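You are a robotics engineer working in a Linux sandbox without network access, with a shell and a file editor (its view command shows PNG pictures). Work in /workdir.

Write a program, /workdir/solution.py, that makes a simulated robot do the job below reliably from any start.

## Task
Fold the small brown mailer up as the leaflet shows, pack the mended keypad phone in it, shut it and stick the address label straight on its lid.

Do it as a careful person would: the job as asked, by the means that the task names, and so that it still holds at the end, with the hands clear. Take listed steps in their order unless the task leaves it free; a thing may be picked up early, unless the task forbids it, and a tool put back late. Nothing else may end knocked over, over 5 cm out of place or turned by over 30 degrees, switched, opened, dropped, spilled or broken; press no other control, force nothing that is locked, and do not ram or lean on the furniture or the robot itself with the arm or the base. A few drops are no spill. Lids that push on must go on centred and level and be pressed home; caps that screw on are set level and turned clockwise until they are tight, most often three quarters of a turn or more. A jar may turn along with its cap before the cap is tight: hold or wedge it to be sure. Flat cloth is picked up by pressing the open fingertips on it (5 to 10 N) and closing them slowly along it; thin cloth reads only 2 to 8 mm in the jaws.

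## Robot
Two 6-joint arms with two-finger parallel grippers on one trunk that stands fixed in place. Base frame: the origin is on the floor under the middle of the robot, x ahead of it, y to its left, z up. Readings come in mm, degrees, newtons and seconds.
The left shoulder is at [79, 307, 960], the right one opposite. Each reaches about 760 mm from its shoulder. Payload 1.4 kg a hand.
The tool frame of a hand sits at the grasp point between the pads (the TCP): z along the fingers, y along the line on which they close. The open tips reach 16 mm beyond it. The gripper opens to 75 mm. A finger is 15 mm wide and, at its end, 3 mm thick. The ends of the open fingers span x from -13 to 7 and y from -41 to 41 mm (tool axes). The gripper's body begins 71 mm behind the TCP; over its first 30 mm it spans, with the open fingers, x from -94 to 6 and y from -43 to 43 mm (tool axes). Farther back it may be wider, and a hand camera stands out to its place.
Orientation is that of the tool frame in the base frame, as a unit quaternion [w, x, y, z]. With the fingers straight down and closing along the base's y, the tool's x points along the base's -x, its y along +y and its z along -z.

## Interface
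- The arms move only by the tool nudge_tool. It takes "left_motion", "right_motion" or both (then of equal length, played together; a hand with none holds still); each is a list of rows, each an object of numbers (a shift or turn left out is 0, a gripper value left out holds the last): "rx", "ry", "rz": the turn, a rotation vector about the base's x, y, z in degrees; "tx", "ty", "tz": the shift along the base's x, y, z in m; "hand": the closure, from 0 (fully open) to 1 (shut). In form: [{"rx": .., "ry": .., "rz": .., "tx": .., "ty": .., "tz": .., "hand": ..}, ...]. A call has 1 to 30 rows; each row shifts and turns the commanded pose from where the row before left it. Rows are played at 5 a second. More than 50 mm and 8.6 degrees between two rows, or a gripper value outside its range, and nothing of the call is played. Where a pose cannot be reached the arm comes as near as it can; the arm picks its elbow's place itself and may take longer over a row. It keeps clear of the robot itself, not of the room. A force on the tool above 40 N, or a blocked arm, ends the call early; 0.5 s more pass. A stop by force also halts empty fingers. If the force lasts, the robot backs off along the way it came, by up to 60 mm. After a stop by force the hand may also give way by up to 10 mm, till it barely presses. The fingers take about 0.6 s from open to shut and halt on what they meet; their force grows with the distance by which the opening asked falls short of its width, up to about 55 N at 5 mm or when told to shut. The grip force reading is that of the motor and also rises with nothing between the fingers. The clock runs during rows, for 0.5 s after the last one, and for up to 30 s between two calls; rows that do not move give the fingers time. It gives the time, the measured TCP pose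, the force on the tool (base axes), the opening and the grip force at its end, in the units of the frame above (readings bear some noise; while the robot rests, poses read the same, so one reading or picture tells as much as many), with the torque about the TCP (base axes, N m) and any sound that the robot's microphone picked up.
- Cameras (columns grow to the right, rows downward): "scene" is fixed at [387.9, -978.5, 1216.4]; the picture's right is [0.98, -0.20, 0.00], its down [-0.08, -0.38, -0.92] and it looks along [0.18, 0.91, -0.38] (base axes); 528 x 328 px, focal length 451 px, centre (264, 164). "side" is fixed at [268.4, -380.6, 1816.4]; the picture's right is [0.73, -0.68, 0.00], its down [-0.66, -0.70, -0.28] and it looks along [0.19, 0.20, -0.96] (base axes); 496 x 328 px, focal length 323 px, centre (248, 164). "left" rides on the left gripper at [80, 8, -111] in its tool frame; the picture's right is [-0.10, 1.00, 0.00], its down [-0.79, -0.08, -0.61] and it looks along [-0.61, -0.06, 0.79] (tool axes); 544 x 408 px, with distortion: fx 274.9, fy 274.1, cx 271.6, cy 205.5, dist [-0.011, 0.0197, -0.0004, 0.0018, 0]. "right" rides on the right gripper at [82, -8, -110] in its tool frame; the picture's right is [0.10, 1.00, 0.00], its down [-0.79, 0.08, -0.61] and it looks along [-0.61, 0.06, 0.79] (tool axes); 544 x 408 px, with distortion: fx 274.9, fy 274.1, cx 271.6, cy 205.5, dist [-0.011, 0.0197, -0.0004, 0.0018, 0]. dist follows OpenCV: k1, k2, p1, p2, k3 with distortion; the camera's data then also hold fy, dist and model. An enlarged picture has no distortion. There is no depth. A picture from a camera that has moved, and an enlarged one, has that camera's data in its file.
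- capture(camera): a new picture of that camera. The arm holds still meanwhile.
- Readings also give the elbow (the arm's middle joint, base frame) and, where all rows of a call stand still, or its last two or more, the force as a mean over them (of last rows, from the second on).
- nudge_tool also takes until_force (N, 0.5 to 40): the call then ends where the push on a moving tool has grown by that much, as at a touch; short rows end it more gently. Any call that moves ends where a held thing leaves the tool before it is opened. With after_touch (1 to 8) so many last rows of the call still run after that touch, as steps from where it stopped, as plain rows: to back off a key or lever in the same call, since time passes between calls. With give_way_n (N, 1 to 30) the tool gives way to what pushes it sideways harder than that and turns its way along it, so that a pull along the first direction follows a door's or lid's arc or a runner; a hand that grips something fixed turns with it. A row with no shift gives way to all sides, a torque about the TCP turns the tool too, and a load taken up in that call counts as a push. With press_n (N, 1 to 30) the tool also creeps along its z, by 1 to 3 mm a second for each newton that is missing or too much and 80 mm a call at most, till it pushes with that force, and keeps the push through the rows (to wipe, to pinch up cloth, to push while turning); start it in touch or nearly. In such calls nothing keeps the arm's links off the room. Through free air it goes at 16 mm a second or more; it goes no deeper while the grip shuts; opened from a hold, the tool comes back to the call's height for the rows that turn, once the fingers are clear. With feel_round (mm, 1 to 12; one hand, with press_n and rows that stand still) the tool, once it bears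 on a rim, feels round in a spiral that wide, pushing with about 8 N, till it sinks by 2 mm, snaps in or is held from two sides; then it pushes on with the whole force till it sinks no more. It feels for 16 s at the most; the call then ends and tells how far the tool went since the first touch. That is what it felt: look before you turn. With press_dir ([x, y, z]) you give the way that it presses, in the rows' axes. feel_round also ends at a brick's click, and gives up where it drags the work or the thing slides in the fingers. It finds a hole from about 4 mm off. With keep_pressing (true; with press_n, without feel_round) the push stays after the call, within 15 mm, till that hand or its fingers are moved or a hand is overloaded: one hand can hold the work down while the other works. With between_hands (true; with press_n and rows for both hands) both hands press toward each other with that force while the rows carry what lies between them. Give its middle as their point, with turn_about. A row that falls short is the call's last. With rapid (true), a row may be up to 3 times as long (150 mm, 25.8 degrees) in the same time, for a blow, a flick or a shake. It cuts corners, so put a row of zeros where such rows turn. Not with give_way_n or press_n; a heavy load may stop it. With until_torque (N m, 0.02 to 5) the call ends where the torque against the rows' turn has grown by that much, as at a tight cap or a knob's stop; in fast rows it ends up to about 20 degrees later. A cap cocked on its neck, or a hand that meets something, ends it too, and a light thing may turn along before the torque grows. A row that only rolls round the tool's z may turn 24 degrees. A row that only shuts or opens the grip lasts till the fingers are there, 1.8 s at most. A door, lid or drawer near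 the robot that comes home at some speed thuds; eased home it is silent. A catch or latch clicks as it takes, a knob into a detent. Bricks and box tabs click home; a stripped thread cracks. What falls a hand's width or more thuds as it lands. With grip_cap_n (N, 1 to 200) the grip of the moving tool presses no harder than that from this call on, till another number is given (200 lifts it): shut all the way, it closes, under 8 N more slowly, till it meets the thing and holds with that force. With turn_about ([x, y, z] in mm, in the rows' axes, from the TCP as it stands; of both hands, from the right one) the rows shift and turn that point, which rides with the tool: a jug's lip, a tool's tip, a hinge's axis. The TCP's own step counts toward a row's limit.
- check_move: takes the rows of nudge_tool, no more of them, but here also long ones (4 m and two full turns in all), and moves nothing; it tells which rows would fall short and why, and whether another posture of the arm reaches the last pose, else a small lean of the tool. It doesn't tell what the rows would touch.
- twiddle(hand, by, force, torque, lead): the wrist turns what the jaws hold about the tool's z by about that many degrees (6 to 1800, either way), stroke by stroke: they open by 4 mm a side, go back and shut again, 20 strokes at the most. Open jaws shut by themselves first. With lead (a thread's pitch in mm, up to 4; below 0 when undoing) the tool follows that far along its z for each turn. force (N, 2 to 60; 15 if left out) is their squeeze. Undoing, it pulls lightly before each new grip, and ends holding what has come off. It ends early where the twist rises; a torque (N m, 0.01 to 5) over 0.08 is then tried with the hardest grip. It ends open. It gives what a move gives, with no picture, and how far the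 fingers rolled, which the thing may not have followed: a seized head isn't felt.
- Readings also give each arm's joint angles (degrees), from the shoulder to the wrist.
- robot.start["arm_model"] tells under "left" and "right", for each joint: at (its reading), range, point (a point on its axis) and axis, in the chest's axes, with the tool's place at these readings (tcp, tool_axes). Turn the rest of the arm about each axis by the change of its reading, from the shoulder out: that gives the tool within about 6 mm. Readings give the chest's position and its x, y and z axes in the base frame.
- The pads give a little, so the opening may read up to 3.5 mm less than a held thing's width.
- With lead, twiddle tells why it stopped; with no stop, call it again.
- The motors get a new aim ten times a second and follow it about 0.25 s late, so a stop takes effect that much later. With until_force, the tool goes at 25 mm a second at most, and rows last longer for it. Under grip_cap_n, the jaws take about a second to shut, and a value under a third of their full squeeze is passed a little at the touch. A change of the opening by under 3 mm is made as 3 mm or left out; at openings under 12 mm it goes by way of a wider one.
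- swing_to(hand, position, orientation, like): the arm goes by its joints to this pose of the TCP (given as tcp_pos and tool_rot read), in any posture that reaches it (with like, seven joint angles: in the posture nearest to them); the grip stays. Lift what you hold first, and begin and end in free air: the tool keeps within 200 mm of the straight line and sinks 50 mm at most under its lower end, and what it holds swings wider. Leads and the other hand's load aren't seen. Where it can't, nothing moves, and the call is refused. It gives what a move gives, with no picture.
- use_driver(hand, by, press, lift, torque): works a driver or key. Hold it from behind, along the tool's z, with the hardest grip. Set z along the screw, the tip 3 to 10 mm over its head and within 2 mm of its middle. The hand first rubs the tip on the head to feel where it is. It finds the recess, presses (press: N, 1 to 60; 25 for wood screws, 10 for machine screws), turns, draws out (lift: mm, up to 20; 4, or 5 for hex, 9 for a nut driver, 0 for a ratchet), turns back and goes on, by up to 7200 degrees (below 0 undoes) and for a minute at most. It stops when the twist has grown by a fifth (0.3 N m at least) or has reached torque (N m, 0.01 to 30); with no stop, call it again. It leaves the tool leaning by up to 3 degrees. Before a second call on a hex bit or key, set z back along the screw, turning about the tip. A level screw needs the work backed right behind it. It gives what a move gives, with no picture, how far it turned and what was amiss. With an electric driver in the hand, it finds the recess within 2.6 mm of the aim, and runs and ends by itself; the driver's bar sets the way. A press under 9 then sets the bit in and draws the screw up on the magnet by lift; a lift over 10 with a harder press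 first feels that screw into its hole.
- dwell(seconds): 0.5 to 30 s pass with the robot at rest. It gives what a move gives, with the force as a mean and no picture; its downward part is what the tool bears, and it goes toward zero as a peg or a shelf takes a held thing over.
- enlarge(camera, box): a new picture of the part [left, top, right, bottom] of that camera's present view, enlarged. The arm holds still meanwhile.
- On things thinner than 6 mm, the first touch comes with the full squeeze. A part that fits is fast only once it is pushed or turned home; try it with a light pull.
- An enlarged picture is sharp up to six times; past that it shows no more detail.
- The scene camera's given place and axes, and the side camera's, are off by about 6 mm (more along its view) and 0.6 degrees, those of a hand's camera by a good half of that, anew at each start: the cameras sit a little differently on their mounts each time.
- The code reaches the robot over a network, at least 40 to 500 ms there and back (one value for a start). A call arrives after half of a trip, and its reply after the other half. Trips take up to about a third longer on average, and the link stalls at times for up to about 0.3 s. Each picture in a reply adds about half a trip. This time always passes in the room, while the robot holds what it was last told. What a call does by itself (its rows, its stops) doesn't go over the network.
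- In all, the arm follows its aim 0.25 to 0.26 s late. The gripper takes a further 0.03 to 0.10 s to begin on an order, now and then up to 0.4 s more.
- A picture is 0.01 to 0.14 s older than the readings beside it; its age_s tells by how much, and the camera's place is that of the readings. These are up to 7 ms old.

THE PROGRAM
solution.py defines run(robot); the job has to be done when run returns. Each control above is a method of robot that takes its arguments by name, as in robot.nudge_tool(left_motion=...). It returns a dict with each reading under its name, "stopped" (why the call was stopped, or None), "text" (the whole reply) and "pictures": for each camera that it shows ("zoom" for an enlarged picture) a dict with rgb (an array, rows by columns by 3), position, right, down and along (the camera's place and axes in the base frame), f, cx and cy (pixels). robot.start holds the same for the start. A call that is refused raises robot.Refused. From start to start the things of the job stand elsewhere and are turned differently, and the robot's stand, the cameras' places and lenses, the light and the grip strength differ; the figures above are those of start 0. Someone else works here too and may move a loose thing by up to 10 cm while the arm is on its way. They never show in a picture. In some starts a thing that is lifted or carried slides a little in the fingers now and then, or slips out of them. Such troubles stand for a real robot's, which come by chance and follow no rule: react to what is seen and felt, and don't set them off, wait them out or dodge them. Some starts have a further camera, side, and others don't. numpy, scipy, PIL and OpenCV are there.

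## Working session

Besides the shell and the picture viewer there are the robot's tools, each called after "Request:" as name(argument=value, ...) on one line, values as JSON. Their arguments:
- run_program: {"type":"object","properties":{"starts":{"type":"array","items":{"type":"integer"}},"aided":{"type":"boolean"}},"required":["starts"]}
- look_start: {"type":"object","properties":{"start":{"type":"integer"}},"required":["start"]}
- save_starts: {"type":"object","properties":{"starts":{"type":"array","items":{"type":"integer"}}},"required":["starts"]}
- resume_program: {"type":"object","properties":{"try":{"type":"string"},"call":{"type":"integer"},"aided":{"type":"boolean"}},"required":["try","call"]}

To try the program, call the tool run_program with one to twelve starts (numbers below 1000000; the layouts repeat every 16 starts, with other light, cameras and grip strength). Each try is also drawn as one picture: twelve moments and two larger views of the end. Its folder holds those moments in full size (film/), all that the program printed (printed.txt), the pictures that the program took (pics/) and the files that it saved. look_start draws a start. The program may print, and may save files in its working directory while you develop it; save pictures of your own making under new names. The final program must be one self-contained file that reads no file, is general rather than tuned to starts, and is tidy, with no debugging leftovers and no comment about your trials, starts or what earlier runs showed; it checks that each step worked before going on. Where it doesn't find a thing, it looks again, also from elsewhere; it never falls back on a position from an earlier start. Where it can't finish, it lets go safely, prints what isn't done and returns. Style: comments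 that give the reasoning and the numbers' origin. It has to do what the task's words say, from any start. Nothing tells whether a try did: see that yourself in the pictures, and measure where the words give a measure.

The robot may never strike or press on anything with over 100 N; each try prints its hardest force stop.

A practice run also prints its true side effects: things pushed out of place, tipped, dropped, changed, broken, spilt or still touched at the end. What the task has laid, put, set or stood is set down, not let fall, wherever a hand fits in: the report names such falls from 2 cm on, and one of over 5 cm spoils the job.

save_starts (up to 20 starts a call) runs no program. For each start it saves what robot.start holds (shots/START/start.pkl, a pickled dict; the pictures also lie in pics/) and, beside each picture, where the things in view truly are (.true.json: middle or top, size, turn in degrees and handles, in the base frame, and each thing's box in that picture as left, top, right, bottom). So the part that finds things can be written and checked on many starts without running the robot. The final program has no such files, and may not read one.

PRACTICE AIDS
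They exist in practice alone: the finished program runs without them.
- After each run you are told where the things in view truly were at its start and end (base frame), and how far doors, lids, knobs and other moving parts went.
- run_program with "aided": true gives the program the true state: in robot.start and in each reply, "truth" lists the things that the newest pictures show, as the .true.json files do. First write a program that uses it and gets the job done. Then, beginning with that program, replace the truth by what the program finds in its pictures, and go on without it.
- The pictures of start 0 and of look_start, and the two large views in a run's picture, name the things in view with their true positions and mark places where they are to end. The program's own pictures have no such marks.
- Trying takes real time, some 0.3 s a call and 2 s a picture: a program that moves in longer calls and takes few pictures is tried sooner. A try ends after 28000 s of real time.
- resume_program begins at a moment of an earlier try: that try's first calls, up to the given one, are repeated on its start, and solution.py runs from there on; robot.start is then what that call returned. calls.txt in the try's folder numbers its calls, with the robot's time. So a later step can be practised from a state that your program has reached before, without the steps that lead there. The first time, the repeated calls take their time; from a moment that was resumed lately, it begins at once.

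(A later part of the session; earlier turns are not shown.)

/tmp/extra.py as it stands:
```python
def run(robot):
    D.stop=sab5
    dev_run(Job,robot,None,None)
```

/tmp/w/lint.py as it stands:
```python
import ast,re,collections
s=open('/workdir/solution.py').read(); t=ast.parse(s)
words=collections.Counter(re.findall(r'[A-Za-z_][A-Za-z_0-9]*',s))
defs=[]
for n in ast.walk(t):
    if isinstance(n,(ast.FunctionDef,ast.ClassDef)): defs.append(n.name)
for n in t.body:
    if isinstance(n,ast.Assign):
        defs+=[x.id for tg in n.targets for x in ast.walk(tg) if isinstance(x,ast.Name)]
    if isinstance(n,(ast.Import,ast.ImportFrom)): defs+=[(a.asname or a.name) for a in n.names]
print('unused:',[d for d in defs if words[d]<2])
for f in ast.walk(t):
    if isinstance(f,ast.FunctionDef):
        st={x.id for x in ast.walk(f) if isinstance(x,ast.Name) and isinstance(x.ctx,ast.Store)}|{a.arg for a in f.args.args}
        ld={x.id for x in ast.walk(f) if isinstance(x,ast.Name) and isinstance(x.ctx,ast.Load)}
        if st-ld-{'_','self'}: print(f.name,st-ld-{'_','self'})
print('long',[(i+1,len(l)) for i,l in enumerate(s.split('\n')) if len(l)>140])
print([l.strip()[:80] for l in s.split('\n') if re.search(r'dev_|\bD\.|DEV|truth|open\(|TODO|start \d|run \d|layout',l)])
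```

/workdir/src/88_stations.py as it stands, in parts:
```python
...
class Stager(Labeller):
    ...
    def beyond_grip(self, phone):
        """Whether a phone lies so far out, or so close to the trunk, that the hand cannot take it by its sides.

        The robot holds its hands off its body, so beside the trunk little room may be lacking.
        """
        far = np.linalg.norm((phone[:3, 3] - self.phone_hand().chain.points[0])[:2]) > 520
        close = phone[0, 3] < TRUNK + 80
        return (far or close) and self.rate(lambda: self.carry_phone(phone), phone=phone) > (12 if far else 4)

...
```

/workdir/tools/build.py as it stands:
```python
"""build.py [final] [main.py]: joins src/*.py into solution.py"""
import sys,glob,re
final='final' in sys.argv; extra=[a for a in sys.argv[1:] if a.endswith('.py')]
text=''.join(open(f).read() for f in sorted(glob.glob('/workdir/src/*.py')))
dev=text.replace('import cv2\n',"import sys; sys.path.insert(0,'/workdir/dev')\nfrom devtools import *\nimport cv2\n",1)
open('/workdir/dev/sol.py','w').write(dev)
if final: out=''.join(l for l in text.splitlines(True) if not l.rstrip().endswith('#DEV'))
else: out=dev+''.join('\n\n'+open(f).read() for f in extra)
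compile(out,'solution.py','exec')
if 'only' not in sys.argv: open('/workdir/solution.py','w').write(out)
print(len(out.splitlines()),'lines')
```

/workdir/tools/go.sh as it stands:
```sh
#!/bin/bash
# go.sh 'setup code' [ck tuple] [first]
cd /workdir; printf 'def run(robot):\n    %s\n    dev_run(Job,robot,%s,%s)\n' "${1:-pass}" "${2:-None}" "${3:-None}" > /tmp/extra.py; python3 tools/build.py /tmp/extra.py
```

```bash
cd /workdir && sed -i 's/> (12 if far else 4)/> (12 if far else 1)/' src/88_stations.py && tools/go.sh "D.stop=lambda n,*a: n=='fold_wing'" "('094',593,6402)"
```

```text
2709 lines
```

Request:
resume_program(try="094_start6402", call=593, aided=true)

```text
start 6402: the program ran to its end; ended at 1420 s after 39 calls; force stops 0; side effects: none; picture: runs/095_start6402/film.png
truly, at the start (base frame, mm): small brown mailer middle [384.0, 17.0, 741.0], turned 117.0 degrees; mended keypad phone middle [402.0, 242.0, 748.0], turned -157.0 degrees; small brown mailer inside top [380.0, 15.0, 743.0], turned 117.0 degrees; address label middle [354.0, -321.0, 815.0], turned -101.0 degrees; small brown mailer right wall top middle [319.0, 146.0, 741.0], turned to 0.0 degrees (shut 90.0, open 0.0); small brown mailer right inner wall middle [307.0, 170.0, 741.0], turned to 0.0 degrees (shut 90.0, open 0.0); small brown mailer right front ear middle [402.0, 153.0, 741.0], turned to -0.0 degrees (shut 90.0, open 0.0); small brown mailer right outer wall middle [331.0, 122.0, 741.0], turned to 0.0 degrees (shut 90.0, open 0.0); small brown mailer right back ear middle [264.0, 84.0, 741.0], turned to 0.0 degrees (shut 90.0, open 0.0); small brown mailer front wall middle [453.0, 52.0, 741.0], turned to 0.0 degrees (shut 90.0, open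 0.0); small brown mailer left lid wing middle [289.0, -142.0, 741.0], turned to 0.0 degrees (shut 90.0, open 0.0); small brown mailer left back ear middle [366.0, -119.0, 741.0], turned to 0.0 degrees (shut 90.0, open 0.0); small brown mailer lid middle [246.0, -52.0, 741.0], turned to -0.0 degrees (shut 90.0, open 0.0); small brown mailer back wall middle [314.0, -18.0, 741.0], turned to -0.0 degrees (shut 90.0, open 0.0); small brown mailer tuck flap middle [181.0, -85.0, 741.0], turned to -0.0 degrees (shut 90.0, open 0.0); small brown mailer right lid wing middle [200.0, 36.0, 741.0], turned to 0.0 degrees (shut 90.0, open 0.0)
truly, at the end (base frame, mm): small brown mailer middle [411.0, 64.0, 741.0], turned -80.0 degrees; mended keypad phone middle [406.0, 64.0, 751.0], turned 100.0 degrees; small brown mailer inside top [415.0, 65.0, 743.0], turned -80.0 degrees; address label middle [354.0, -321.0, 815.0], turned -101.0 degrees; label feeder middle [391.0, -328.0, 777.0], turned -101.0 degrees; small brown mailer left lid wing middle [449.0, 171.0, 843.0], turned to -1.4 degrees (shut 90.0, open 0.0); small brown mailer left wall top middle [396.0, 153.0, 790.0], turned to 79.6 degrees (shut 90.0, open 0.0); small brown mailer left front ear middle [365.0, 148.0, 765.0], turned to 89.5 degrees (shut 90.0, open 0.0); small brown mailer left outer wall middle [395.0, 156.0, 766.0], turned to 89.5 degrees (shut 90.0, open 0.0); small brown mailer left inner wall middle [396.0, 149.0, 767.0], turned to 99.4 degrees (shut 90.0, open 0.0); small brown mailer left back ear middle [426.0, 158.0, 764.0], turned to 89.5 degrees (shut 90.0, open 0.0); small brown mailer tuck flap middle [466.0, 73.0, 915.0], turned to 0.0 degrees (shut 90.0, open 0.0); small brown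 mailer right wall top middle [426.0, -25.0, 790.0], turned to 81.1 degrees (shut 90.0, open 0.0); small brown mailer right lid wing middle [482.0, -24.0, 843.0], turned to -1.4 degrees (shut 90.0, open 0.0); small brown mailer right front ear middle [396.0, -30.0, 765.0], turned to 89.5 degrees (shut 90.0, open 0.0); small brown mailer lid middle [465.0, 73.0, 842.0], turned to -0.7 degrees (shut 90.0, open 0.0)
truly, parts that move: small brown mailer right wall top turns from 90 (shut) to 0 (open) degrees: 0 at the start, -0.7 to 94.1 on the way, 81.1 at the end; small brown mailer right inner wall turns from 90 (shut) to 0 (open) degrees: 0 at the start, -0.1 to 99.7 on the way, 98 at the end; small brown mailer right front ear turns from 90 (shut) to 0 (open) degrees: -0 at the start, -14.8 to 150.2 on the way, 89.5 at the end; small brown mailer right outer wall turns from 90 (shut) to 0 (open) degrees: 0 at the start, -0.1 to 90.8 on the way, 89.5 at the end; small brown mailer right back ear turns from 90 (shut) to 0 (open) degrees: 0 at the start, 0 to 145.5 on the way, 89.5 at the end; small brown mailer front wall turns from 90 (shut) to 0 (open) degrees: 0 at the start, 0 to 141.6 on the way, 89.2 at the end; small brown mailer left lid wing turns from 90 (shut) to 0 (open) degrees: 0 at the start, -5.3 to 1.3 on the way, -1.4 at the end; small brown mailer left back ear turns from 90 (shut) to 0 (open) degrees: 0 at the start, 0 to 145 on the way, 89.5 at the end
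Not done: the lid is not shut, the label is not on the lid
```

```bash
cd /workdir && python3 tools/build.py final && python3 /tmp/w/lint.py && wc -l solution.py && diff <(cat /tmp/final_v5.py) solution.py | head -150
```

```text
2629 lines
unused: ['run']
long []
[]
2629 solution.py
754,761c754,771
<         t = np.linspace(0, 1, 7)[1:, None]
<         samples = poses((routes[:, :-1, None] * (1 - t) + routes[:, 1:, None] * t).reshape(len(routes), -1, 6))
<         sampled_widths = np.interp(np.arange(1, 25) / 6, range(5), widths)
<         spare = self.spare(arm, samples[:1], sampled_widths, other=other)
<         if spare[0] < 8:
<             spare = self.spare(arm, samples, sampled_widths, other=other)
<         lengths = np.linalg.norm(np.diff(routes[:len(spare)], axis=1), axis=-1).sum(1)
<         k = np.argmax(np.minimum(spare, 8) - lengths / 100)
---
>         # The long middle legs are sampled closely: in a half turn of the wrist, a thin flap could lie between two samples.
>         at = np.interp(np.arange(1, 41), [0, 6, 20, 34, 40], range(5))
>         mix = np.maximum(1 - np.abs(at[:, None] - np.arange(5)), 0)
> 
>         def judge(routes):
>             """Spare room, merit and length. At speed the hand strays from its path, so card within 20 mm costs merit."""
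>             x = mix @ routes
>             gaps = self.gaps(arm, poses(x).reshape(-1, 1, 4, 4), np.tile(mix @ widths, len(x))[:, None], other=other)
>             spare = np.min(list(gaps.values()), 0).reshape(len(x), -1).min(1)
>             steps = np.linalg.norm(np.diff(x, axis=1, prepend=routes[:, :1]), axis=-1)
>             close = np.max([0 * steps.ravel()] + [20 - gaps[name] for name in PANELS if name in gaps], 0)
>             brushing = (close.reshape(steps.shape) * steps).sum(1) / 400
>             return spare, np.minimum(spare, 8) - brushing, steps.sum(1)
> 
>         spare, merit, lengths = judge(routes[:1])
>         if merit[0] < 7.5:
>             spare, merit, lengths = judge(routes)
>         k = np.argmax(merit - lengths / 100)
2426c2436,2439
<         """Whether a phone lies so far out that the hand, which may only lean along it, cannot take it."""
---
>         """Whether a phone lies so far out, or so close to the trunk, that the hand cannot take it by its sides.
> 
>         The robot holds its hands off its body, so beside the trunk little room may be lacking.
>         """
2428c2441,2442
<         return far and self.rate(lambda: self.carry_phone(phone), phone=phone) > 12
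---
>         close = phone[0, 3] < TRUNK + 80
>         return (far or close) and self.rate(lambda: self.carry_phone(phone), phone=phone) > (12 if far else 1)
2431c2445
<         """Draws the phone nearer under the fingertips, which may slant any way for this."""
---
>         """Draws the phone to a handier place under the fingertips, which may slant any way for this."""
2433c2447,2448
<         ways = [far * vector(-cos(a), sin(a), 0) for far in (50, 75, 100, 125) for a in (0, 25, -25, 50, -50, 75, -75)]
---
>         heading, slant = (0, -10) if self.phone[0, 3] < TRUNK + 80 else (180, 35)
>         ways = [far * rot(EZ, heading - a) @ EX for far in (50, 75, 100, 125) for a in (0, 25, -25, 50, -50, 75, -75)]
2440c2455
<             raise Failed("there is no room to draw the phone nearer")
---
>             raise Failed("there is no room to draw the phone to")
2448c2463
<             _, start, end = self.best(arm, make, [0, 35, 0], [35, 25, 70], 0)[0]
---
>             _, start, end = self.best(arm, make, [0, slant, 0], [35, 25, 70], 0)[0]
2474c2489
<             yield "draw_phone", (), 4
---
>             yield "draw_phone", (), 8 if self.latched(1) else 4  # the folded box leaves more room for it
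```

Request:
run_program(starts=[8000,8001,8002,8003,8004,8006,8008,8009,8010,8012,8013,8015])

```text
start 8000: the program ran to its end; ended at 1367 s after 585 calls; force stops 0; side effects: none; picture: runs/096_start8000/film.png
truly, at the start (base frame, mm): small brown mailer middle [400.0, -111.0, 741.0], turned -90.0 degrees; mended keypad phone middle [604.0, 136.0, 748.0], turned -133.0 degrees; small brown mailer inside top [404.0, -111.0, 743.0], turned -90.0 degrees; address label middle [486.0, -431.0, 815.0], turned -94.0 degrees; small brown mailer right inner wall middle [400.0, -283.0, 741.0], turned to 0.0 degrees (shut 90.0, open 0.0); label feeder middle [524.0, -433.0, 777.0], turned -94.0 degrees; small brown mailer right front ear middle [323.0, -224.0, 741.0], turned to -0.0 degrees (shut 90.0, open 0.0); small brown mailer right wall top middle [400.0, -256.0, 741.0], turned to 0.0 degrees (shut 90.0, open 0.0); small brown mailer right outer wall middle [400.0, -228.0, 741.0], turned to 0.0 degrees (shut 90.0, open 0.0); small brown mailer left inner wall middle [400.0, 61.0, 741.0], turned to 0.0 degrees (shut 90.0, open 0.0)
truly, at the end (base frame, mm): small brown mailer middle [422.0, -11.0, 741.0], turned -94.0 degrees; mended keypad phone middle [424.0, -11.0, 751.0], turned -94.0 degrees; small brown mailer inside top [426.0, -12.0, 743.0], turned -94.0 degrees; address label middle [424.0, -32.0, 789.0], turned -94.0 degrees; small brown mailer right wall top middle [415.0, -101.0, 790.0], turned to 76.9 degrees (shut 90.0, open 0.0); label feeder middle [524.0, -433.0, 777.0], turned -94.0 degrees; small brown mailer right front ear middle [385.0, -99.0, 764.0], turned to 89.5 degrees (shut 90.0, open 0.0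); small brown mailer right outer wall middle [415.0, -105.0, 766.0], turned to 89.6 degrees (shut 90.0, open 0.0); small brown mailer left wall top middle [428.0, 79.0, 790.0], turned to 77.5 degrees (shut 90.0, open 0.0); small brown mailer right inner wall middle [416.0, -98.0, 768.0], turned to 102.0 degrees (shut 90.0, open 0.0); small brown mailer left front ear middle [397.0, 81.0, 764.0], turned to 89.5 degrees (shut 90.0, open 0.0); small brown mailer right lid wing middle [416.0, -94.0, 770.0], turned to 88.7 degrees (shut 90.0, open 0.0); small brown mailer right back ear middle [446.0, -103.0, 764.0], turned to 89.5 degrees (shut 90.0, open 0.0); small brown mailer left outer wall middle [428.0, 82.0, 766.0], turned to 89.6 degrees (shut 90.0, open 0.0); small brown mailer left inner wall middle [428.0, 75.0, 767.0], turned to 101.4 degrees (shut 90.0, open 0.0); small brown mailer left lid wing middle [427.0, 71.0, 770.0], turned to 88.7 degrees (shut 90.0, open 0.0)
truly, parts that move: small brown mailer right inner wall turns from 90 (shut) to 0 (open) degrees: 0 at the start, 0 to 129.6 on the way, 102 at the end; small brown mailer right front ear turns from 90 (shut) to 0 (open) degrees: -0 at the start, -7.9 to 148 on the way, 89.5 at the end; small brown mailer right wall top turns from 90 (shut) to 0 (open) degrees: 0 at the start, -0.1 to 79.5 on the way, 76.9 at the end; small brown mailer right outer wall turns from 90 (shut) to 0 (open) degrees: 0 at the start, -0.1 to 90.7 on the way, 89.6 at the end; small brown mailer left inner wall turns from 90 (shut) to 0 (open) degrees: 0 at the start, 0 to 123.8 on the way, 101.4 at the end; small brown mailer front wall turns from 90 (shut) to 0 (open) degrees: 0 at the start, 0 to 138.3 on the way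, 89.3 at the end; small brown mailer right back ear turns from 90 (shut) to 0 (open) degrees: 0 at the start, 0 to 141.1 on the way, 89.5 at the end; small brown mailer left wall top turns from 90 (shut) to 0 (open) degrees: 0 at the start, -0.1 to 79.2 on the way, 77.5 at the end
Done.

start 8001: the program ran to its end; ended at 1252 s after 581 calls; force stops 0; side effects: none; picture: runs/096_start8001/film.png
truly, at the start (base frame, mm): small brown mailer middle [451.0, -70.0, 741.0], turned -163.0 degrees; mended keypad phone middle [386.0, 216.0, 748.0], turned 10.0 degrees; small brown mailer inside top [452.0, -74.0, 743.0], turned -163.0 degrees; address label middle [596.0, -310.0, 815.0], turned -122.0 degrees; small brown mailer right front ear middle [320.0, -30.0, 741.0], turned to -0.0 degrees (shut 90.0, open 0.0); small brown mailer front wall middle [428.0, 4.0, 741.0], turned to 0.0 degrees (shut 90.0, open 0.0); small brown mailer right wall top middle [312.0, -113.0, 741.0], turned to -0.0 degrees (shut 90.0, open 0.0); small brown mailer right outer wall middle [339.0, -105.0, 741.0], turned to -0.0 degrees (shut 90.0, open 0.0); small brown mailer right inner wall middle [287.0, -120.0, 741.0], turned to -0.0 degrees (shut 90.0, open 0.0); small brown mailer right back ear middle [365.0, -177.0, 741.0], turned to 0.0 degrees (shut 90.0, open 0.0); small brown mailer left front ear middle [537.0, 36.0, 741.0], turned to -0.0 degrees (shut 90.0, open 0.0); small brown mailer right lid wing middle [402.0, -248.0, 741.0], turned to 0.0 degrees (shut 90.0, open 0.0); small brown mailer back wall middle [474.0, -145.0, 741.0], turned to -0.0 degrees (shut 90.0, open 0.0); small brown mailer left outer wall middle [563.0, -36.0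, 741.0], turned to -0.0 degrees (shut 90.0, open 0.0); small brown mailer left wall top middle [590.0, -28.0, 741.0], turned to 0.0 degrees (shut 90.0, open 0.0); small brown mailer tuck flap middle [517.0, -288.0, 741.0], turned to 0.0 degrees (shut 90.0, open 0.0)
truly, at the end (base frame, mm): small brown mailer middle [426.0, -12.0, 741.0], turned -94.0 degrees; mended keypad phone middle [422.0, -12.0, 751.0], turned -94.0 degrees; small brown mailer inside top [430.0, -13.0, 743.0], turned -94.0 degrees; address label middle [426.0, -34.0, 789.0], turned -95.0 degrees; small brown mailer right wall top middle [420.0, -102.0, 790.0], turned to 79.6 degrees (shut 90.0, open 0.0); small brown mailer right front ear middle [389.0, -100.0, 765.0], turned to 89.5 degrees (shut 90.0, open 0.0); small brown mailer right outer wall middle [419.0, -105.0, 766.0], turned to 89.5 degrees (shut 90.0, open 0.0); small brown mailer left wall top middle [433.0, 78.0, 790.0], turned to 79.8 degrees (shut 90.0, open 0.0); small brown mailer right inner wall middle [420.0, -98.0, 767.0], turned to 99.4 degrees (shut 90.0, open 0.0); small brown mailer right lid wing middle [420.0, -94.0, 770.0], turned to 88.7 degrees (shut 90.0, open 0.0); small brown mailer left front ear middle [402.0, 80.0, 765.0], turned to 89.5 degrees (shut 90.0, open 0.0); small brown mailer right back ear middle [450.0, -104.0, 764.0], turned to 89.5 degrees (shut 90.0, open 0.0); small brown mailer left outer wall middle [433.0, 81.0, 766.0], turned to 89.5 degrees (shut 90.0, open 0.0); small brown mailer left inner wall middle [433.0, 74.0, 767.0], turned to 99.2 degrees (shut 90.0, open 0.0); small brown mailer left lid wing middle [432.0, 70.0, 770.0], turned to 88.7 degrees (shut 90.0, open 0.0);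 small brown mailer left back ear middle [463.0, 75.0, 764.0], turned to 89.5 degrees (shut 90.0, open 0.0)
truly, parts that move: small brown mailer right front ear turns from 90 (shut) to 0 (open) degrees: -0 at the start, -11 to 146.7 on the way, 89.5 at the end; small brown mailer front wall turns from 90 (shut) to 0 (open) degrees: 0 at the start, -0.1 to 139.8 on the way, 89.2 at the end; small brown mailer right wall top turns from 90 (shut) to 0 (open) degrees: -0 at the start, -1.1 to 81.5 on the way, 79.6 at the end; small brown mailer right outer wall turns from 90 (shut) to 0 (open) degrees: -0 at the start, -0.1 to 90.7 on the way, 89.5 at the end; small brown mailer right inner wall turns from 90 (shut) to 0 (open) degrees: -0 at the start, -0 to 133 on the way, 99.4 at the end; small brown mailer right back ear turns from 90 (shut) to 0 (open) degrees: 0 at the start, -0.1 to 146.2 on the way, 89.5 at the end; small brown mailer left front ear turns from 90 (shut) to 0 (open) degrees: -0 at the start, -11 to 148 on the way, 89.5 at the end; small brown mailer right lid wing turns from 90 (shut) to 0 (open) degrees: 0 at the start, -2 to 145.1 on the way, 88.7 at the end
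Done.

start 8002: the program ran to its end; ended at 1754 s after 696 calls; force stops 0; side effects: none; picture: runs/096_start8002/film.png
truly, at the start (base frame, mm): small brown mailer middle [384.0, 17.0, 741.0], turned 117.0 degrees; mended keypad phone middle [402.0, 243.0, 748.0], turned -157.0 degrees; small brown mailer inside top [380.0, 15.0, 743.0], turned 117.0 degrees; address label middle [354.0, -321.0, 815.0], turned -101.0 degrees; small brown mailer right outer wall middle [331.0, 122.0, 741.0], turned to 0.0 degrees (shut 90.0, open 0.0); small brown mailer right wall top middle [319.0, 147.0, 741.0], turned to 0.0 degrees (shut 90.0, open 0.0); small brown mailer right back ear middle [264.0, 84.0, 741.0], turned to 0.0 degrees (shut 90.0, open 0.0); small brown mailer right inner wall middle [307.0, 171.0, 741.0], turned to 0.0 degrees (shut 90.0, open 0.0); small brown mailer right front ear middle [402.0, 153.0, 741.0], turned to -0.0 degrees (shut 90.0, open 0.0); small brown mailer back wall middle [314.0, -18.0, 741.0], turned to -0.0 degrees (shut 90.0, open 0.0); small brown mailer right lid wing middle [200.0, 36.0, 741.0], turned to 0.0 degrees (shut 90.0, open 0.0); small brown mailer front wall middle [453.0, 52.0, 741.0], turned to 0.0 degrees (shut 90.0, open 0.0); small brown mailer lid middle [246.0, -52.0, 741.0], turned to -0.0 degrees (shut 90.0, open 0.0); small brown mailer left lid wing middle [289.0, -141.0, 741.0], turned to 0.0 degrees (shut 90.0, open 0.0); small brown mailer tuck flap middle [181.0, -85.0, 741.0], turned to -0.0 degrees (shut 90.0, open 0.0); small brown mailer left back ear middle [366.0, -118.0, 741.0], turned to 0.0 degrees (shut 90.0, open 0.0)
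truly, at the end (base frame, mm): small brown mailer middle [403.0, 10.0, 741.0], turned -88.0 degrees; mended keypad phone middle [404.0, 8.0, 751.0], turned -88.0 degrees; small brown mailer inside top [407.0, 10.0, 743.0], turned -88.0 degrees; address label middle [406.0, -9.0, 789.0], turned -88.0 degrees; label feeder middle [391.0, -328.0, 777.0], turned -101.0 degrees; small brown mailer left wall top middle [399.0, 100.0, 790.0], turned to 78.2 degrees (shut 90.0, open 0.0); small brown mailer left front ear middle [368.0, 99.0, 765.0], turned to 89.5 degrees (shut 90.0, open 0.0); small brown mailer right wall top middle [406.0, -80.0, 790.0], turned to 80.8 degrees (shut 90.0, open 0.0); small brown mailer left outer wall middle [399.0, 103.0, 766.0], turned to 89.5 degrees (shut 90.0, open 0.0); small brown mailer right front ear middle [375.0, -82.0, 765.0], turned to 89.5 degrees (shut 90.0, open 0.0); small brown mailer left inner wall middle [399.0, 96.0, 767.0], turned to 100.8 degrees (shut 90.0, open 0.0); small brown mailer left lid wing middle [399.0, 92.0, 770.0], turned to 88.7 degrees (shut 90.0, open 0.0); small brown mailer right outer wall middle [407.0, -84.0, 766.0], turned to 89.5 degrees (shut 90.0, open 0.0); small brown mailer left back ear middle [429.0, 101.0, 764.0], turned to 89.5 degrees (shut 90.0, open 0.0); small brown mailer right inner wall middle [406.0, -77.0, 767.0], turned to 98.2 degrees (shut 90.0, open 0.0); small brown mailer right lid wing middle [406.0, -73.0, 770.0], turned to 88.7 degrees (shut 90.0, open 0.0)
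truly, parts that move: small brown mailer right outer wall turns from 90 (shut) to 0 (open) degrees: 0 at the start, -0.1 to 90.7 on the way, 89.5 at the end; small brown mailer right wall top turns from 90 (shut) to 0 (open) degrees: 0 at the start, -0.3 to 98.9 on the way, 80.8 at the end; small brown mailer right back ear turns from 90 (shut) to 0 (open) degrees: 0 at the start, 0 to 145.5 on the way, 89.5 at the end; small brown mailer right inner wall turns from 90 (shut) to 0 (open) degrees: 0 at the start, -0.1 to 100 on the way, 98.2 at the end; small brown mailer right front ear turns from 90 (shut) to 0 (open) degrees: -0 at the start, -19.3 to 148.3 on the way, 89.5 at the end; small brown mailer back wall turns from 90 (shut) to 0 (open) degrees: -0 at the start, -0 to 131.3 on the way, 91.3 at the end; small brown mailer right lid wing turns from 90 (shut) to 0 (open) degrees: 0 at the start, -1.9 to 145 on the way, 88.7 at the end; small brown mailer front wall turns from 90 (shut) to 0 (open) degrees: 0 at the start, 0 to 143 on the way, 89.2 at the end
Looking again: the phone is not in the hand
Looking again: the phone is not where it was put
Done.

start 8003: the program ran to its end; ended at 1553 s after 668 calls; force stops 0; side effects: none; picture: runs/096_start8003/film.png
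truly, at the start (base frame, mm): small brown mailer middle [346.0, -104.0, 741.0], turned 108.0 degrees; mended keypad phone middle [341.0, 186.0, 748.0], turned 172.0 degrees; small brown mailer inside top [343.0, -105.0, 743.0], turned 108.0 degrees; address label middle [389.0, -367.0, 815.0], turned -98.0 degrees; label feeder middle [427.0, -372.0, 777.0], turned -98.0 degrees; small brown mailer right inner wall middle [294.0, 60.0, 741.0], turned to 0.0 degrees (shut 90.0, open 0.0); small brown mailer right wall top middle [302.0, 34.0, 741.0], turned to 0.0 degrees (shut 90.0, open 0.0); small brown mailer right outer wall middle [310.0, 8.0, 741.0], turned to -0.0 degrees (shut 90.0, open 0.0); small brown mailer left back ear middle [308.0, -235.0, 741.0], turned to 0.0 degrees (shut 90.0, open 0.0); small brown mailer left inner wall middle [399.0, -267.0, 741.0], turned to 0.0 degrees (shut 90.0, open 0.0); small brown mailer right back ear middle [239.0, -20.0, 741.0], turned to 0.0 degrees (shut 90.0, open 0.0); small brown mailer left wall top middle [391.0, -242.0, 741.0], turned to 0.0 degrees (shut 90.0, open 0.0); small brown mailer left outer wall middle [383.0, -216.0, 741.0], turned to -0.0 degrees (shut 90.0, open 0.0); small brown mailer right front ear middle [385.0, 27.0, 741.0], turned to -0.0 degrees (shut 90.0, open 0.0); small brown mailer left lid wing middle [228.0, -246.0, 741.0], turned to 0.0 degrees (shut 90.0, open 0.0); small brown mailer right lid wing middle [168.0, -57.0, 741.0], turned to 0.0 degrees (shut 90.0, open 0.0)
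truly, at the end (base frame, mm): small brown mailer middle [396.0, 3.0, 741.0], turned -92.0 degrees; address label middle [397.0, -16.0, 789.0], turned -92.0 degrees; label feeder middle [427.0, -372.0, 777.0], turned -98.0 degrees; small brown mailer left wall top middle [399.0, 93.0, 790.0], turned to 81.1 degrees (shut 90.0, open 0.0); small brown mailer right wall top middle [392.0, -87.0, 790.0], turned to 80.0 degrees (shut 90.0, open 0.0); small brown mailer left front ear middle [368.0, 94.0, 765.0], turned to 89.5 degrees (shut 90.0, open 0.0); small brown mailer left outer wall middle [399.0, 96.0, 766.0], turned to 89.5 degrees (shut 90.0, open 0.0); small brown mailer left inner wall middle [399.0, 89.0, 767.0], turned to 98.0 degrees (shut 90.0, open 0.0); small brown mailer right outer wall middle [392.0, -90.0, 766.0], turned to 89.5 degrees (shut 90.0, open 0.0); small brown mailer left lid wing middle [398.0, 85.0, 770.0], turned to 88.7 degrees (shut 90.0, open 0.0); small brown mailer right inner wall middle [392.0, -83.0, 767.0], turned to 99.0 degrees (shut 90.0, open 0.0); small brown mailer right lid wing middle [392.0, -79.0, 770.0], turned to 88.7 degrees (shut 90.0, open 0.0); small brown mailer left back ear middle [429.0, 92.0, 764.0], turned to 89.5 degrees (shut 90.0, open 0.0); small brown mailer right back ear middle [423.0, -88.0, 764.0], turned to 89.5 degrees (shut 90.0, open 0.0); small brown mailer lid middle [396.0, 3.0, 787.0], turned to 91.2 degrees (shut 90.0, open 0.0); small brown mailer front wall middle [341.0, 5.0, 765.0], turned to 89.2 degrees (shut 90.0, open 0.0)
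truly, parts that move: small brown mailer right inner wall turns from 90 (shut) to 0 (open) degrees: 0 at the start, 0 to 124.7 on the way, 99 at the end; small brown mailer right wall top turns from 90 (shut) to 0 (open) degrees: 0 at the start, -2.2 to 81.8 on the way, 80 at the end; small brown mailer right outer wall turns from 90 (shut) to 0 (open) degrees: -0 at the start, -0.1 to 90.6 on the way, 89.5 at the end; small brown mailer left back ear turns from 90 (shut) to 0 (open) degrees: 0 at the start, 0 to 145.4 on the way, 89.5 at the end; small brown mailer left inner wall turns from 90 (shut) to 0 (open) degrees: 0 at the start, -0.2 to 114.5 on the way, 98 at the end; small brown mailer right back ear turns from 90 (shut) to 0 (open) degrees: 0 at the start, 0 to 141.7 on the way, 89.5 at the end; small brown mailer left wall top turns from 90 (shut) to 0 (open) degrees: 0 at the start, -0.2 to 82.7 on the way, 81.1 at the end; small brown mailer left outer wall turns from 90 (shut) to 0 (open) degrees: -0 at the start, -0.1 to 90.9 on the way, 89.5 at the end
Done.

start 8004: the program ran to its end; ended at 1499 s after 577 calls; force stops 0; side effects: none; picture: runs/096_start8004/film.png
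truly, at the start (base frame, mm): small brown mailer middle [448.0, 98.0, 741.0], turned -96.0 degrees; mended keypad phone middle [606.0, 297.0, 748.0], turned 140.0 degrees; small brown mailer inside top [452.0, 98.0, 743.0], turned -96.0 degrees; address label middle [496.0, -251.0, 815.0], turned -121.0 degrees; small brown mailer right front ear middle [360.0, -7.0, 741.0], turned to -0.0 degrees (shut 90.0, open 0.0); small brown mailer right inner wall middle [431.0, -72.0, 741.0], turned to 0.0 degrees (shut 90.0, open 0.0); small brown mailer right wall top middle [434.0, -46.0, 741.0], turned to 0.0 degrees (shut 90.0, open 0.0); small brown mailer right outer wall middle [436.0, -18.0, 741.0], turned to 0.0 degrees (shut 90.0, open 0.0); small brown mailer right back ear middle [513.0, -22.0, 741.0], turned to 0.0 degrees (shut 90.0, open 0.0); small brown mailer front wall middle [371.0, 106.0, 741.0], turned to 0.0 degrees (shut 90.0, open 0.0); label feeder middle [529.0, -270.0, 777.0], turned -121.0 degrees; small brown mailer back wall middle [526.0, 91.0, 741.0], turned to -0.0 degrees (shut 90.0, open 0.0); small brown mailer right lid wing middle [593.0, -16.0, 741.0], turned to 0.0 degrees (shut 90.0, open 0.0); small brown mailer left front ear middle [383.0, 219.0, 741.0], turned to -0.0 degrees (shut 90.0, open 0.0); small brown mailer left inner wall middle [465.0, 269.0, 741.0], turned to 0.0 degrees (shut 90.0, open 0.0); small brown mailer lid middle [602.0, 83.0, 741.0], turned to -0.0 degrees (shut 90.0, open 0.0)
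truly, at the end (base frame, mm): small brown mailer middle [399.0, 2.0, 741.0], turned -86.0 degrees; mended keypad phone middle [399.0, 6.0, 751.0], turned 94.0 degrees; small brown mailer inside top [403.0, 2.0, 743.0], turned -86.0 degrees; address label middle [400.0, -17.0, 789.0], turned -86.0 degrees; label feeder middle [529.0, -270.0, 777.0], turned -121.0 degrees; small brown mailer left wall top middle [392.0, 92.0, 790.0], turned to 78.3 degrees (shut 90.0, open 0.0); small brown mailer right wall top middle [406.0, -88.0, 790.0], turned to 79.1 degrees (shut 90.0, open 0.0); small brown mailer right front ear middle [375.0, -91.0, 765.0], turned to 89.5 degrees (shut 90.0, open 0.0); small brown mailer left front ear middle [361.0, 89.0, 765.0], turned to 89.5 degrees (shut 90.0, open 0.0); small brown mailer left outer wall middle [392.0, 95.0, 766.0], turned to 89.5 degrees (shut 90.0, open 0.0); small brown mailer right outer wall middle [406.0, -92.0, 766.0], turned to 89.5 degrees (shut 90.0, open 0.0); small brown mailer left inner wall middle [392.0, 88.0, 767.0], turned to 100.6 degrees (shut 90.0, open 0.0); small brown mailer left lid wing middle [392.0, 84.0, 770.0], turned to 88.7 degrees (shut 90.0, open 0.0); small brown mailer right inner wall middle [406.0, -85.0, 767.0], turned to 99.9 degrees (shut 90.0, open 0.0); small brown mailer right lid wing middle [405.0, -81.0, 770.0], turned to 88.7 degrees (shut 90.0, open 0.0); small brown mailer left back ear middle [422.0, 94.0, 764.0], turned to 89.5 degrees (shut 90.0, open 0.0)
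truly, parts that move: small brown mailer right front ear turns from 90 (shut) to 0 (open) degrees: -0 at the start, -16.7 to 146.6 on the way, 89.5 at the end; small brown mailer right inner wall turns from 90 (shut) to 0 (open) degrees: 0 at the start, -0.1 to 132.8 on the way, 99.9 at the end; small brown mailer right wall top turns from 90 (shut) to 0 (open) degrees: 0 at the start, -0.3 to 81.6 on the way, 79.1 at the end; small brown mailer right outer wall turns from 90 (shut) to 0 (open) degrees: 0 at the start, -0.1 to 90.7 on the way, 89.5 at the end; small brown mailer right back ear turns from 90 (shut) to 0 (open) degrees: 0 at the start, -0.1 to 142.1 on the way, 89.5 at the end; small brown mailer front wall turns from 90 (shut) to 0 (open) degrees: 0 at the start, 0 to 142.1 on the way, 89.3 at the end; small brown mailer back wall turns from 90 (shut) to 0 (open) degrees: -0 at the start, -0 to 128.4 on the way, 91.3 at the end; small brown mailer right lid wing turns from 90 (shut) to 0 (open) degrees: 0 at the start, -1.2 to 145.6 on the way, 88.7 at the end
Done.

start 8006: the program ran to its end; ended at 1194 s after 551 calls; force stops 0; side effects: none; picture: runs/096_start8006/film.png
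truly, at the start (base frame, mm): small brown mailer middle [478.0, 52.0, 741.0], turned -86.0 degrees; mended keypad phone middle [536.0, 269.0, 748.0], turned -13.0 degrees; small brown mailer inside top [482.0, 52.0, 743.0], turned -86.0 degrees; address label middle [614.0, -246.0, 815.0], turned -69.0 degrees; small brown mailer left inner wall middle [468.0, 223.0, 741.0], turned to 0.0 degrees (shut 90.0, open 0.0); small brown mailer left wall top middle [470.0, 197.0, 741.0], turned to 0.0 degrees (shut 90.0, open 0.0); small brown mailer left front ear middle [395.0, 160.0, 741.0], turned to -0.0 degrees (shut 90.0, open 0.0)
truly, at the end (base frame, mm): small brown mailer middle [417.0, -17.0, 741.0], turned -91.0 degrees; mended keypad phone middle [413.0, -16.0, 751.0], turned -92.0 degrees; small brown mailer inside top [421.0, -17.0, 743.0], turned -91.0 degrees; address label middle [418.0, -34.0, 789.0], turned -91.0 degrees; small brown mailer right wall top middle [415.0, -107.0, 790.0], turned to 80.3 degrees (shut 90.0, open 0.0); small brown mailer right front ear middle [384.0, -107.0, 764.0], turned to 89.5 degrees (shut 90.0, open 0.0); small brown mailer right outer wall middle [415.0, -111.0, 766.0], turned to 89.5 degrees (shut 90.0, open 0.0); small brown mailer left wall top middle [419.0, 73.0, 790.0], turned to 77.9 degrees (shut 90.0, open 0.0); small brown mailer right inner wall middle [415.0, -104.0, 767.0], turned to 98.7 degrees (shut 90.0, open 0.0); small brown mailer right lid wing middle [415.0, -100.0, 770.0], turned to 88.7 degrees (shut 90.0, open 0.0); small brown mailer left front ear middle [388.0, 74.0, 764.0], turned to 89.5 degrees (shut 90.0, open 0.0); small brown mailer left outer wall middle [419.0, 76.0,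 766.0], turned to 89.5 degrees (shut 90.0, open 0.0); small brown mailer right back ear middle [445.0, -108.0, 764.0], turned to 89.5 degrees (shut 90.0, open 0.0); small brown mailer left inner wall middle [419.0, 69.0, 767.0], turned to 101.1 degrees (shut 90.0, open 0.0); small brown mailer left lid wing middle [419.0, 65.0, 770.0], turned to 88.7 degrees (shut 90.0, open 0.0); small brown mailer left back ear middle [449.0, 72.0, 764.0], turned to 89.5 degrees (shut 90.0, open 0.0)
truly, parts that move: small brown mailer left inner wall turns from 90 (shut) to 0 (open) degrees: 0 at the start, 0 to 128.2 on the way, 101.1 at the end; small brown mailer left wall top turns from 90 (shut) to 0 (open) degrees: 0 at the start, -0.3 to 79.7 on the way, 77.9 at the end; small brown mailer left front ear turns from 90 (shut) to 0 (open) degrees: -0 at the start, -7.6 to 148.1 on the way, 89.5 at the end; small brown mailer right front ear turns from 90 (shut) to 0 (open) degrees: -0 at the start, -7.6 to 147 on the way, 89.5 at the end; small brown mailer left outer wall turns from 90 (shut) to 0 (open) degrees: -0 at the start, -0.1 to 90.6 on the way, 89.5 at the end; small brown mailer front wall turns from 90 (shut) to 0 (open) degrees: 0 at the start, 0 to 138.2 on the way, 89.3 at the end; small brown mailer right inner wall turns from 90 (shut) to 0 (open) degrees: 0 at the start, 0 to 100.7 on the way, 98.7 at the end; small brown mailer right wall top turns from 90 (shut) to 0 (open) degrees: 0 at the start, -0.1 to 98.5 on the way, 80.3 at the end
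Done.

start 8008: the program ran to its end; ended at 1356 s after 570 calls; force stops 0; side effects: none; picture: runs/096_start8008/film.png
truly, at the start (base frame, mm): small brown mailer middle [485.0, 104.0, 741.0], turned -99.0 degrees; mended keypad phone middle [435.0, 325.0, 748.0], turned -157.0 degrees; small brown mailer inside top [489.0, 103.0, 743.0], turned -99.0 degrees; address label middle [470.0, -283.0, 815.0], turned -109.0 degrees; small brown mailer left front ear middle [427.0, 228.0, 741.0], turned to -0.0 degrees (shut 90.0, open 0.0); small brown mailer front wall middle [408.0, 116.0, 741.0], turned to 0.0 degrees (shut 90.0, open 0.0); small brown mailer left outer wall middle [503.0, 220.0, 741.0], turned to 0.0 degrees (shut 90.0, open 0.0); small brown mailer left wall top middle [507.0, 247.0, 741.0], turned to 0.0 degrees (shut 90.0, open 0.0); small brown mailer left inner wall middle [511.0, 274.0, 741.0], turned to 0.0 degrees (shut 90.0, open 0.0); label feeder middle [506.0, -295.0, 777.0], turned -109.0 degrees; small brown mailer right front ear middle [392.0, 4.0, 741.0], turned to -0.0 degrees (shut 90.0, open 0.0); small brown mailer left back ear middle [578.0, 204.0, 741.0], turned to 0.0 degrees (shut 90.0, open 0.0); small brown mailer back wall middle [562.0, 92.0, 741.0], turned to -0.0 degrees (shut 90.0, open 0.0); small brown mailer right outer wall middle [467.0, -12.0, 741.0], turned to 0.0 degrees (shut 90.0, open 0.0); small brown mailer right wall top middle [463.0, -39.0, 741.0], turned to 0.0 degrees (shut 90.0, open 0.0); small brown mailer right inner wall middle [459.0, -66.0, 741.0], turned to 0.0 degrees (shut 90.0, open 0.0)
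truly, at the end (base frame, mm): small brown mailer middle [426.0, 10.0, 741.0], turned -86.0 degrees; small brown mailer inside top [430.0, 10.0, 743.0], turned -86.0 degrees; address label middle [428.0, -4.0, 789.0], turned -86.0 degrees; label feeder middle [506.0, -295.0, 777.0], turned -109.0 degrees; small brown mailer left wall top middle [420.0, 100.0, 790.0], turned to 80.4 degrees (shut 90.0, open 0.0); small brown mailer left front ear middle [389.0, 98.0, 765.0], turned to 89.5 degrees (shut 90.0, open 0.0); small brown mailer left outer wall middle [420.0, 104.0, 766.0], turned to 89.5 degrees (shut 90.0, open 0.0); small brown mailer left inner wall middle [420.0, 96.0, 767.0], turned to 98.6 degrees (shut 90.0, open 0.0); small brown mailer left lid wing middle [420.0, 92.0, 770.0], turned to 88.7 degrees (shut 90.0, open 0.0); small brown mailer right wall top middle [432.0, -80.0, 790.0], turned to 77.9 degrees (shut 90.0, open 0.0); small brown mailer right front ear middle [401.0, -82.0, 765.0], turned to 89.5 degrees (shut 90.0, open 0.0); small brown mailer left back ear middle [450.0, 102.0, 764.0], turned to 89.5 degrees (shut 90.0, open 0.0); small brown mailer right outer wall middle [432.0, -83.0, 766.0], turned to 89.5 degrees (shut 90.0, open 0.0); small brown mailer right inner wall middle [431.0, -76.0, 767.0], turned to 101.1 degrees (shut 90.0, open 0.0); small brown mailer right lid wing middle [431.0, -72.0, 770.0], turned to 88.7 degrees (shut 90.0, open 0.0); small brown mailer right back ear middle [462.0, -78.0, 764.0], turned to 89.5 degrees (shut 90.0, open 0.0)
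truly, parts that move: small brown mailer left front ear turns from 90 (shut) to 0 (open) degrees: -0 at the start, -13.6 to 146 on the way, 89.5 at the end; small brown mailer front wall turns from 90 (shut) to 0 (open) degrees: 0 at the start, 0 to 141 on the way, 89.1 at the end; small brown mailer left outer wall turns from 90 (shut) to 0 (open) degrees: 0 at the start, -0.1 to 90.8 on the way, 89.5 at the end; small brown mailer left wall top turns from 90 (shut) to 0 (open) degrees: 0 at the start, -0.1 to 82.2 on the way, 80.4 at the end; small brown mailer left inner wall turns from 90 (shut) to 0 (open) degrees: 0 at the start, 0 to 124.4 on the way, 98.6 at the end; small brown mailer right front ear turns from 90 (shut) to 0 (open) degrees: -0 at the start, -13.6 to 149.5 on the way, 89.5 at the end; small brown mailer left back ear turns from 90 (shut) to 0 (open) degrees: 0 at the start, 0 to 147.6 on the way, 89.5 at the end; small brown mailer back wall turns from 90 (shut) to 0 (open) degrees: -0 at the start, -0 to 127.3 on the way, 91.4 at the end
Done.

start 8009: the program ran to its end; ended at 2202 s after 807 calls; force stops 0; side effects: none; picture: runs/096_start8009/film.png
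truly, at the start (base frame, mm): small brown mailer middle [444.0, 127.0, 741.0], turned -108.0 degrees; mended keypad phone middle [413.0, 360.0, 748.0], turned -151.0 degrees; small brown mailer inside top [447.0, 126.0, 743.0], turned -108.0 degrees; address label middle [382.0, -178.0, 815.0], turned -95.0 degrees; small brown mailer right front ear middle [335.0, 44.0, 741.0], turned to -0.0 degrees (shut 90.0, open 0.0); small brown mailer right inner wall middle [390.0, -36.0, 741.0], turned to 0.0 degrees (shut 90.0, open 0.0); small brown mailer right wall top middle [398.0, -10.0, 741.0], turned to 0.0 degrees (shut 90.0, open 0.0); small brown mailer right outer wall middle [407.0, 16.0, 741.0], turned to 0.0 degrees (shut 90.0, open 0.0); label feeder middle [420.0, -181.0, 777.0], turned -95.0 degrees; small brown mailer left front ear middle [406.0, 259.0, 741.0], turned to -0.0 degrees (shut 90.0, open 0.0); small brown mailer front wall middle [370.0, 152.0, 741.0], turned to 0.0 degrees (shut 90.0, open 0.0); small brown mailer right back ear middle [481.0, -4.0, 741.0], turned to 0.0 degrees (shut 90.0, open 0.0); small brown mailer left outer wall middle [480.0, 239.0, 741.0], turned to 0.0 degrees (shut 90.0, open 0.0); small brown mailer left wall top middle [489.0, 265.0, 741.0], turned to 0.0 degrees (shut 90.0, open 0.0); small brown mailer left inner wall middle [497.0, 290.0, 741.0], turned to 0.0 degrees (shut 90.0, open 0.0); small brown mailer back wall middle [518.0, 103.0, 741.0], turned to -0.0 degrees (shut 90.0, open 0.0)
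truly, at the end (base frame, mm): small brown mailer middle [422.0, 15.0, 741.0], turned -87.0 degrees; mended keypad phone middle [419.0, 14.0, 751.0], turned -87.0 degrees; small brown mailer inside top [426.0, 15.0, 743.0], turned -87.0 degrees; address label middle [425.0, -4.0, 789.0], turned -87.0 degrees; label feeder middle [420.0, -181.0, 777.0], turned -95.0 degrees; small brown mailer left wall top middle [417.0, 105.0, 790.0], turned to 83.1 degrees (shut 90.0, open 0.0); small brown mailer left front ear middle [386.0, 103.0, 765.0], turned to 89.5 degrees (shut 90.0, open 0.0); small brown mailer left outer wall middle [417.0, 108.0, 766.0], turned to 89.4 degrees (shut 90.0, open 0.0); small brown mailer left inner wall middle [417.0, 101.0, 767.0], turned to 96.0 degrees (shut 90.0, open 0.0); small brown mailer left lid wing middle [417.0, 97.0, 770.0], turned to 88.7 degrees (shut 90.0, open 0.0); small brown mailer right wall top middle [427.0, -75.0, 790.0], turned to 80.0 degrees (shut 90.0, open 0.0); small brown mailer right front ear middle [396.0, -77.0, 765.0], turned to 89.5 degrees (shut 90.0, open 0.0); small brown mailer left back ear middle [447.0, 107.0, 764.0], turned to 89.5 degrees (shut 90.0, open 0.0); small brown mailer right outer wall middle [427.0, -78.0, 766.0], turned to 89.5 degrees (shut 90.0, open 0.0); small brown mailer right inner wall middle [427.0, -71.0, 767.0], turned to 99.0 degrees (shut 90.0, open 0.0); small brown mailer right lid wing middle [426.0, -67.0, 770.0], turned to 88.7 degrees (shut 90.0, open 0.0)
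truly, parts that move: small brown mailer right front ear turns from 90 (shut) to 0 (open) degrees: -0 at the start, -8.9 to 148.1 on the way, 89.5 at the end; small brown mailer right inner wall turns from 90 (shut) to 0 (open) degrees: 0 at the start, 0 to 106.3 on the way, 99 at the end; small brown mailer right wall top turns from 90 (shut) to 0 (open) degrees: 0 at the start, -0.1 to 98.7 on the way, 80 at the end; small brown mailer right outer wall turns from 90 (shut) to 0 (open) degrees: 0 at the start, -0.1 to 90.7 on the way, 89.5 at the end; small brown mailer left front ear turns from 90 (shut) to 0 (open) degrees: -0 at the start, -8.9 to 147.1 on the way, 89.5 at the end; small brown mailer front wall turns from 90 (shut) to 0 (open) degrees: 0 at the start, 0 to 138.8 on the way, 89.1 at the end; small brown mailer right back ear turns from 90 (shut) to 0 (open) degrees: 0 at the start, 0 to 139.2 on the way, 89.5 at the end; small brown mailer left outer wall turns from 90 (shut) to 0 (open) degrees: 0 at the start, -0.1 to 90.9 on the way, 89.4 at the end
Looking again: the phone is not in the hand
Done.

start 8010: the program ran to its end; ended at 1542 s after 580 calls; force stops 1, the hardest at 40 N; side effects: none; picture: runs/096_start8010/film.png
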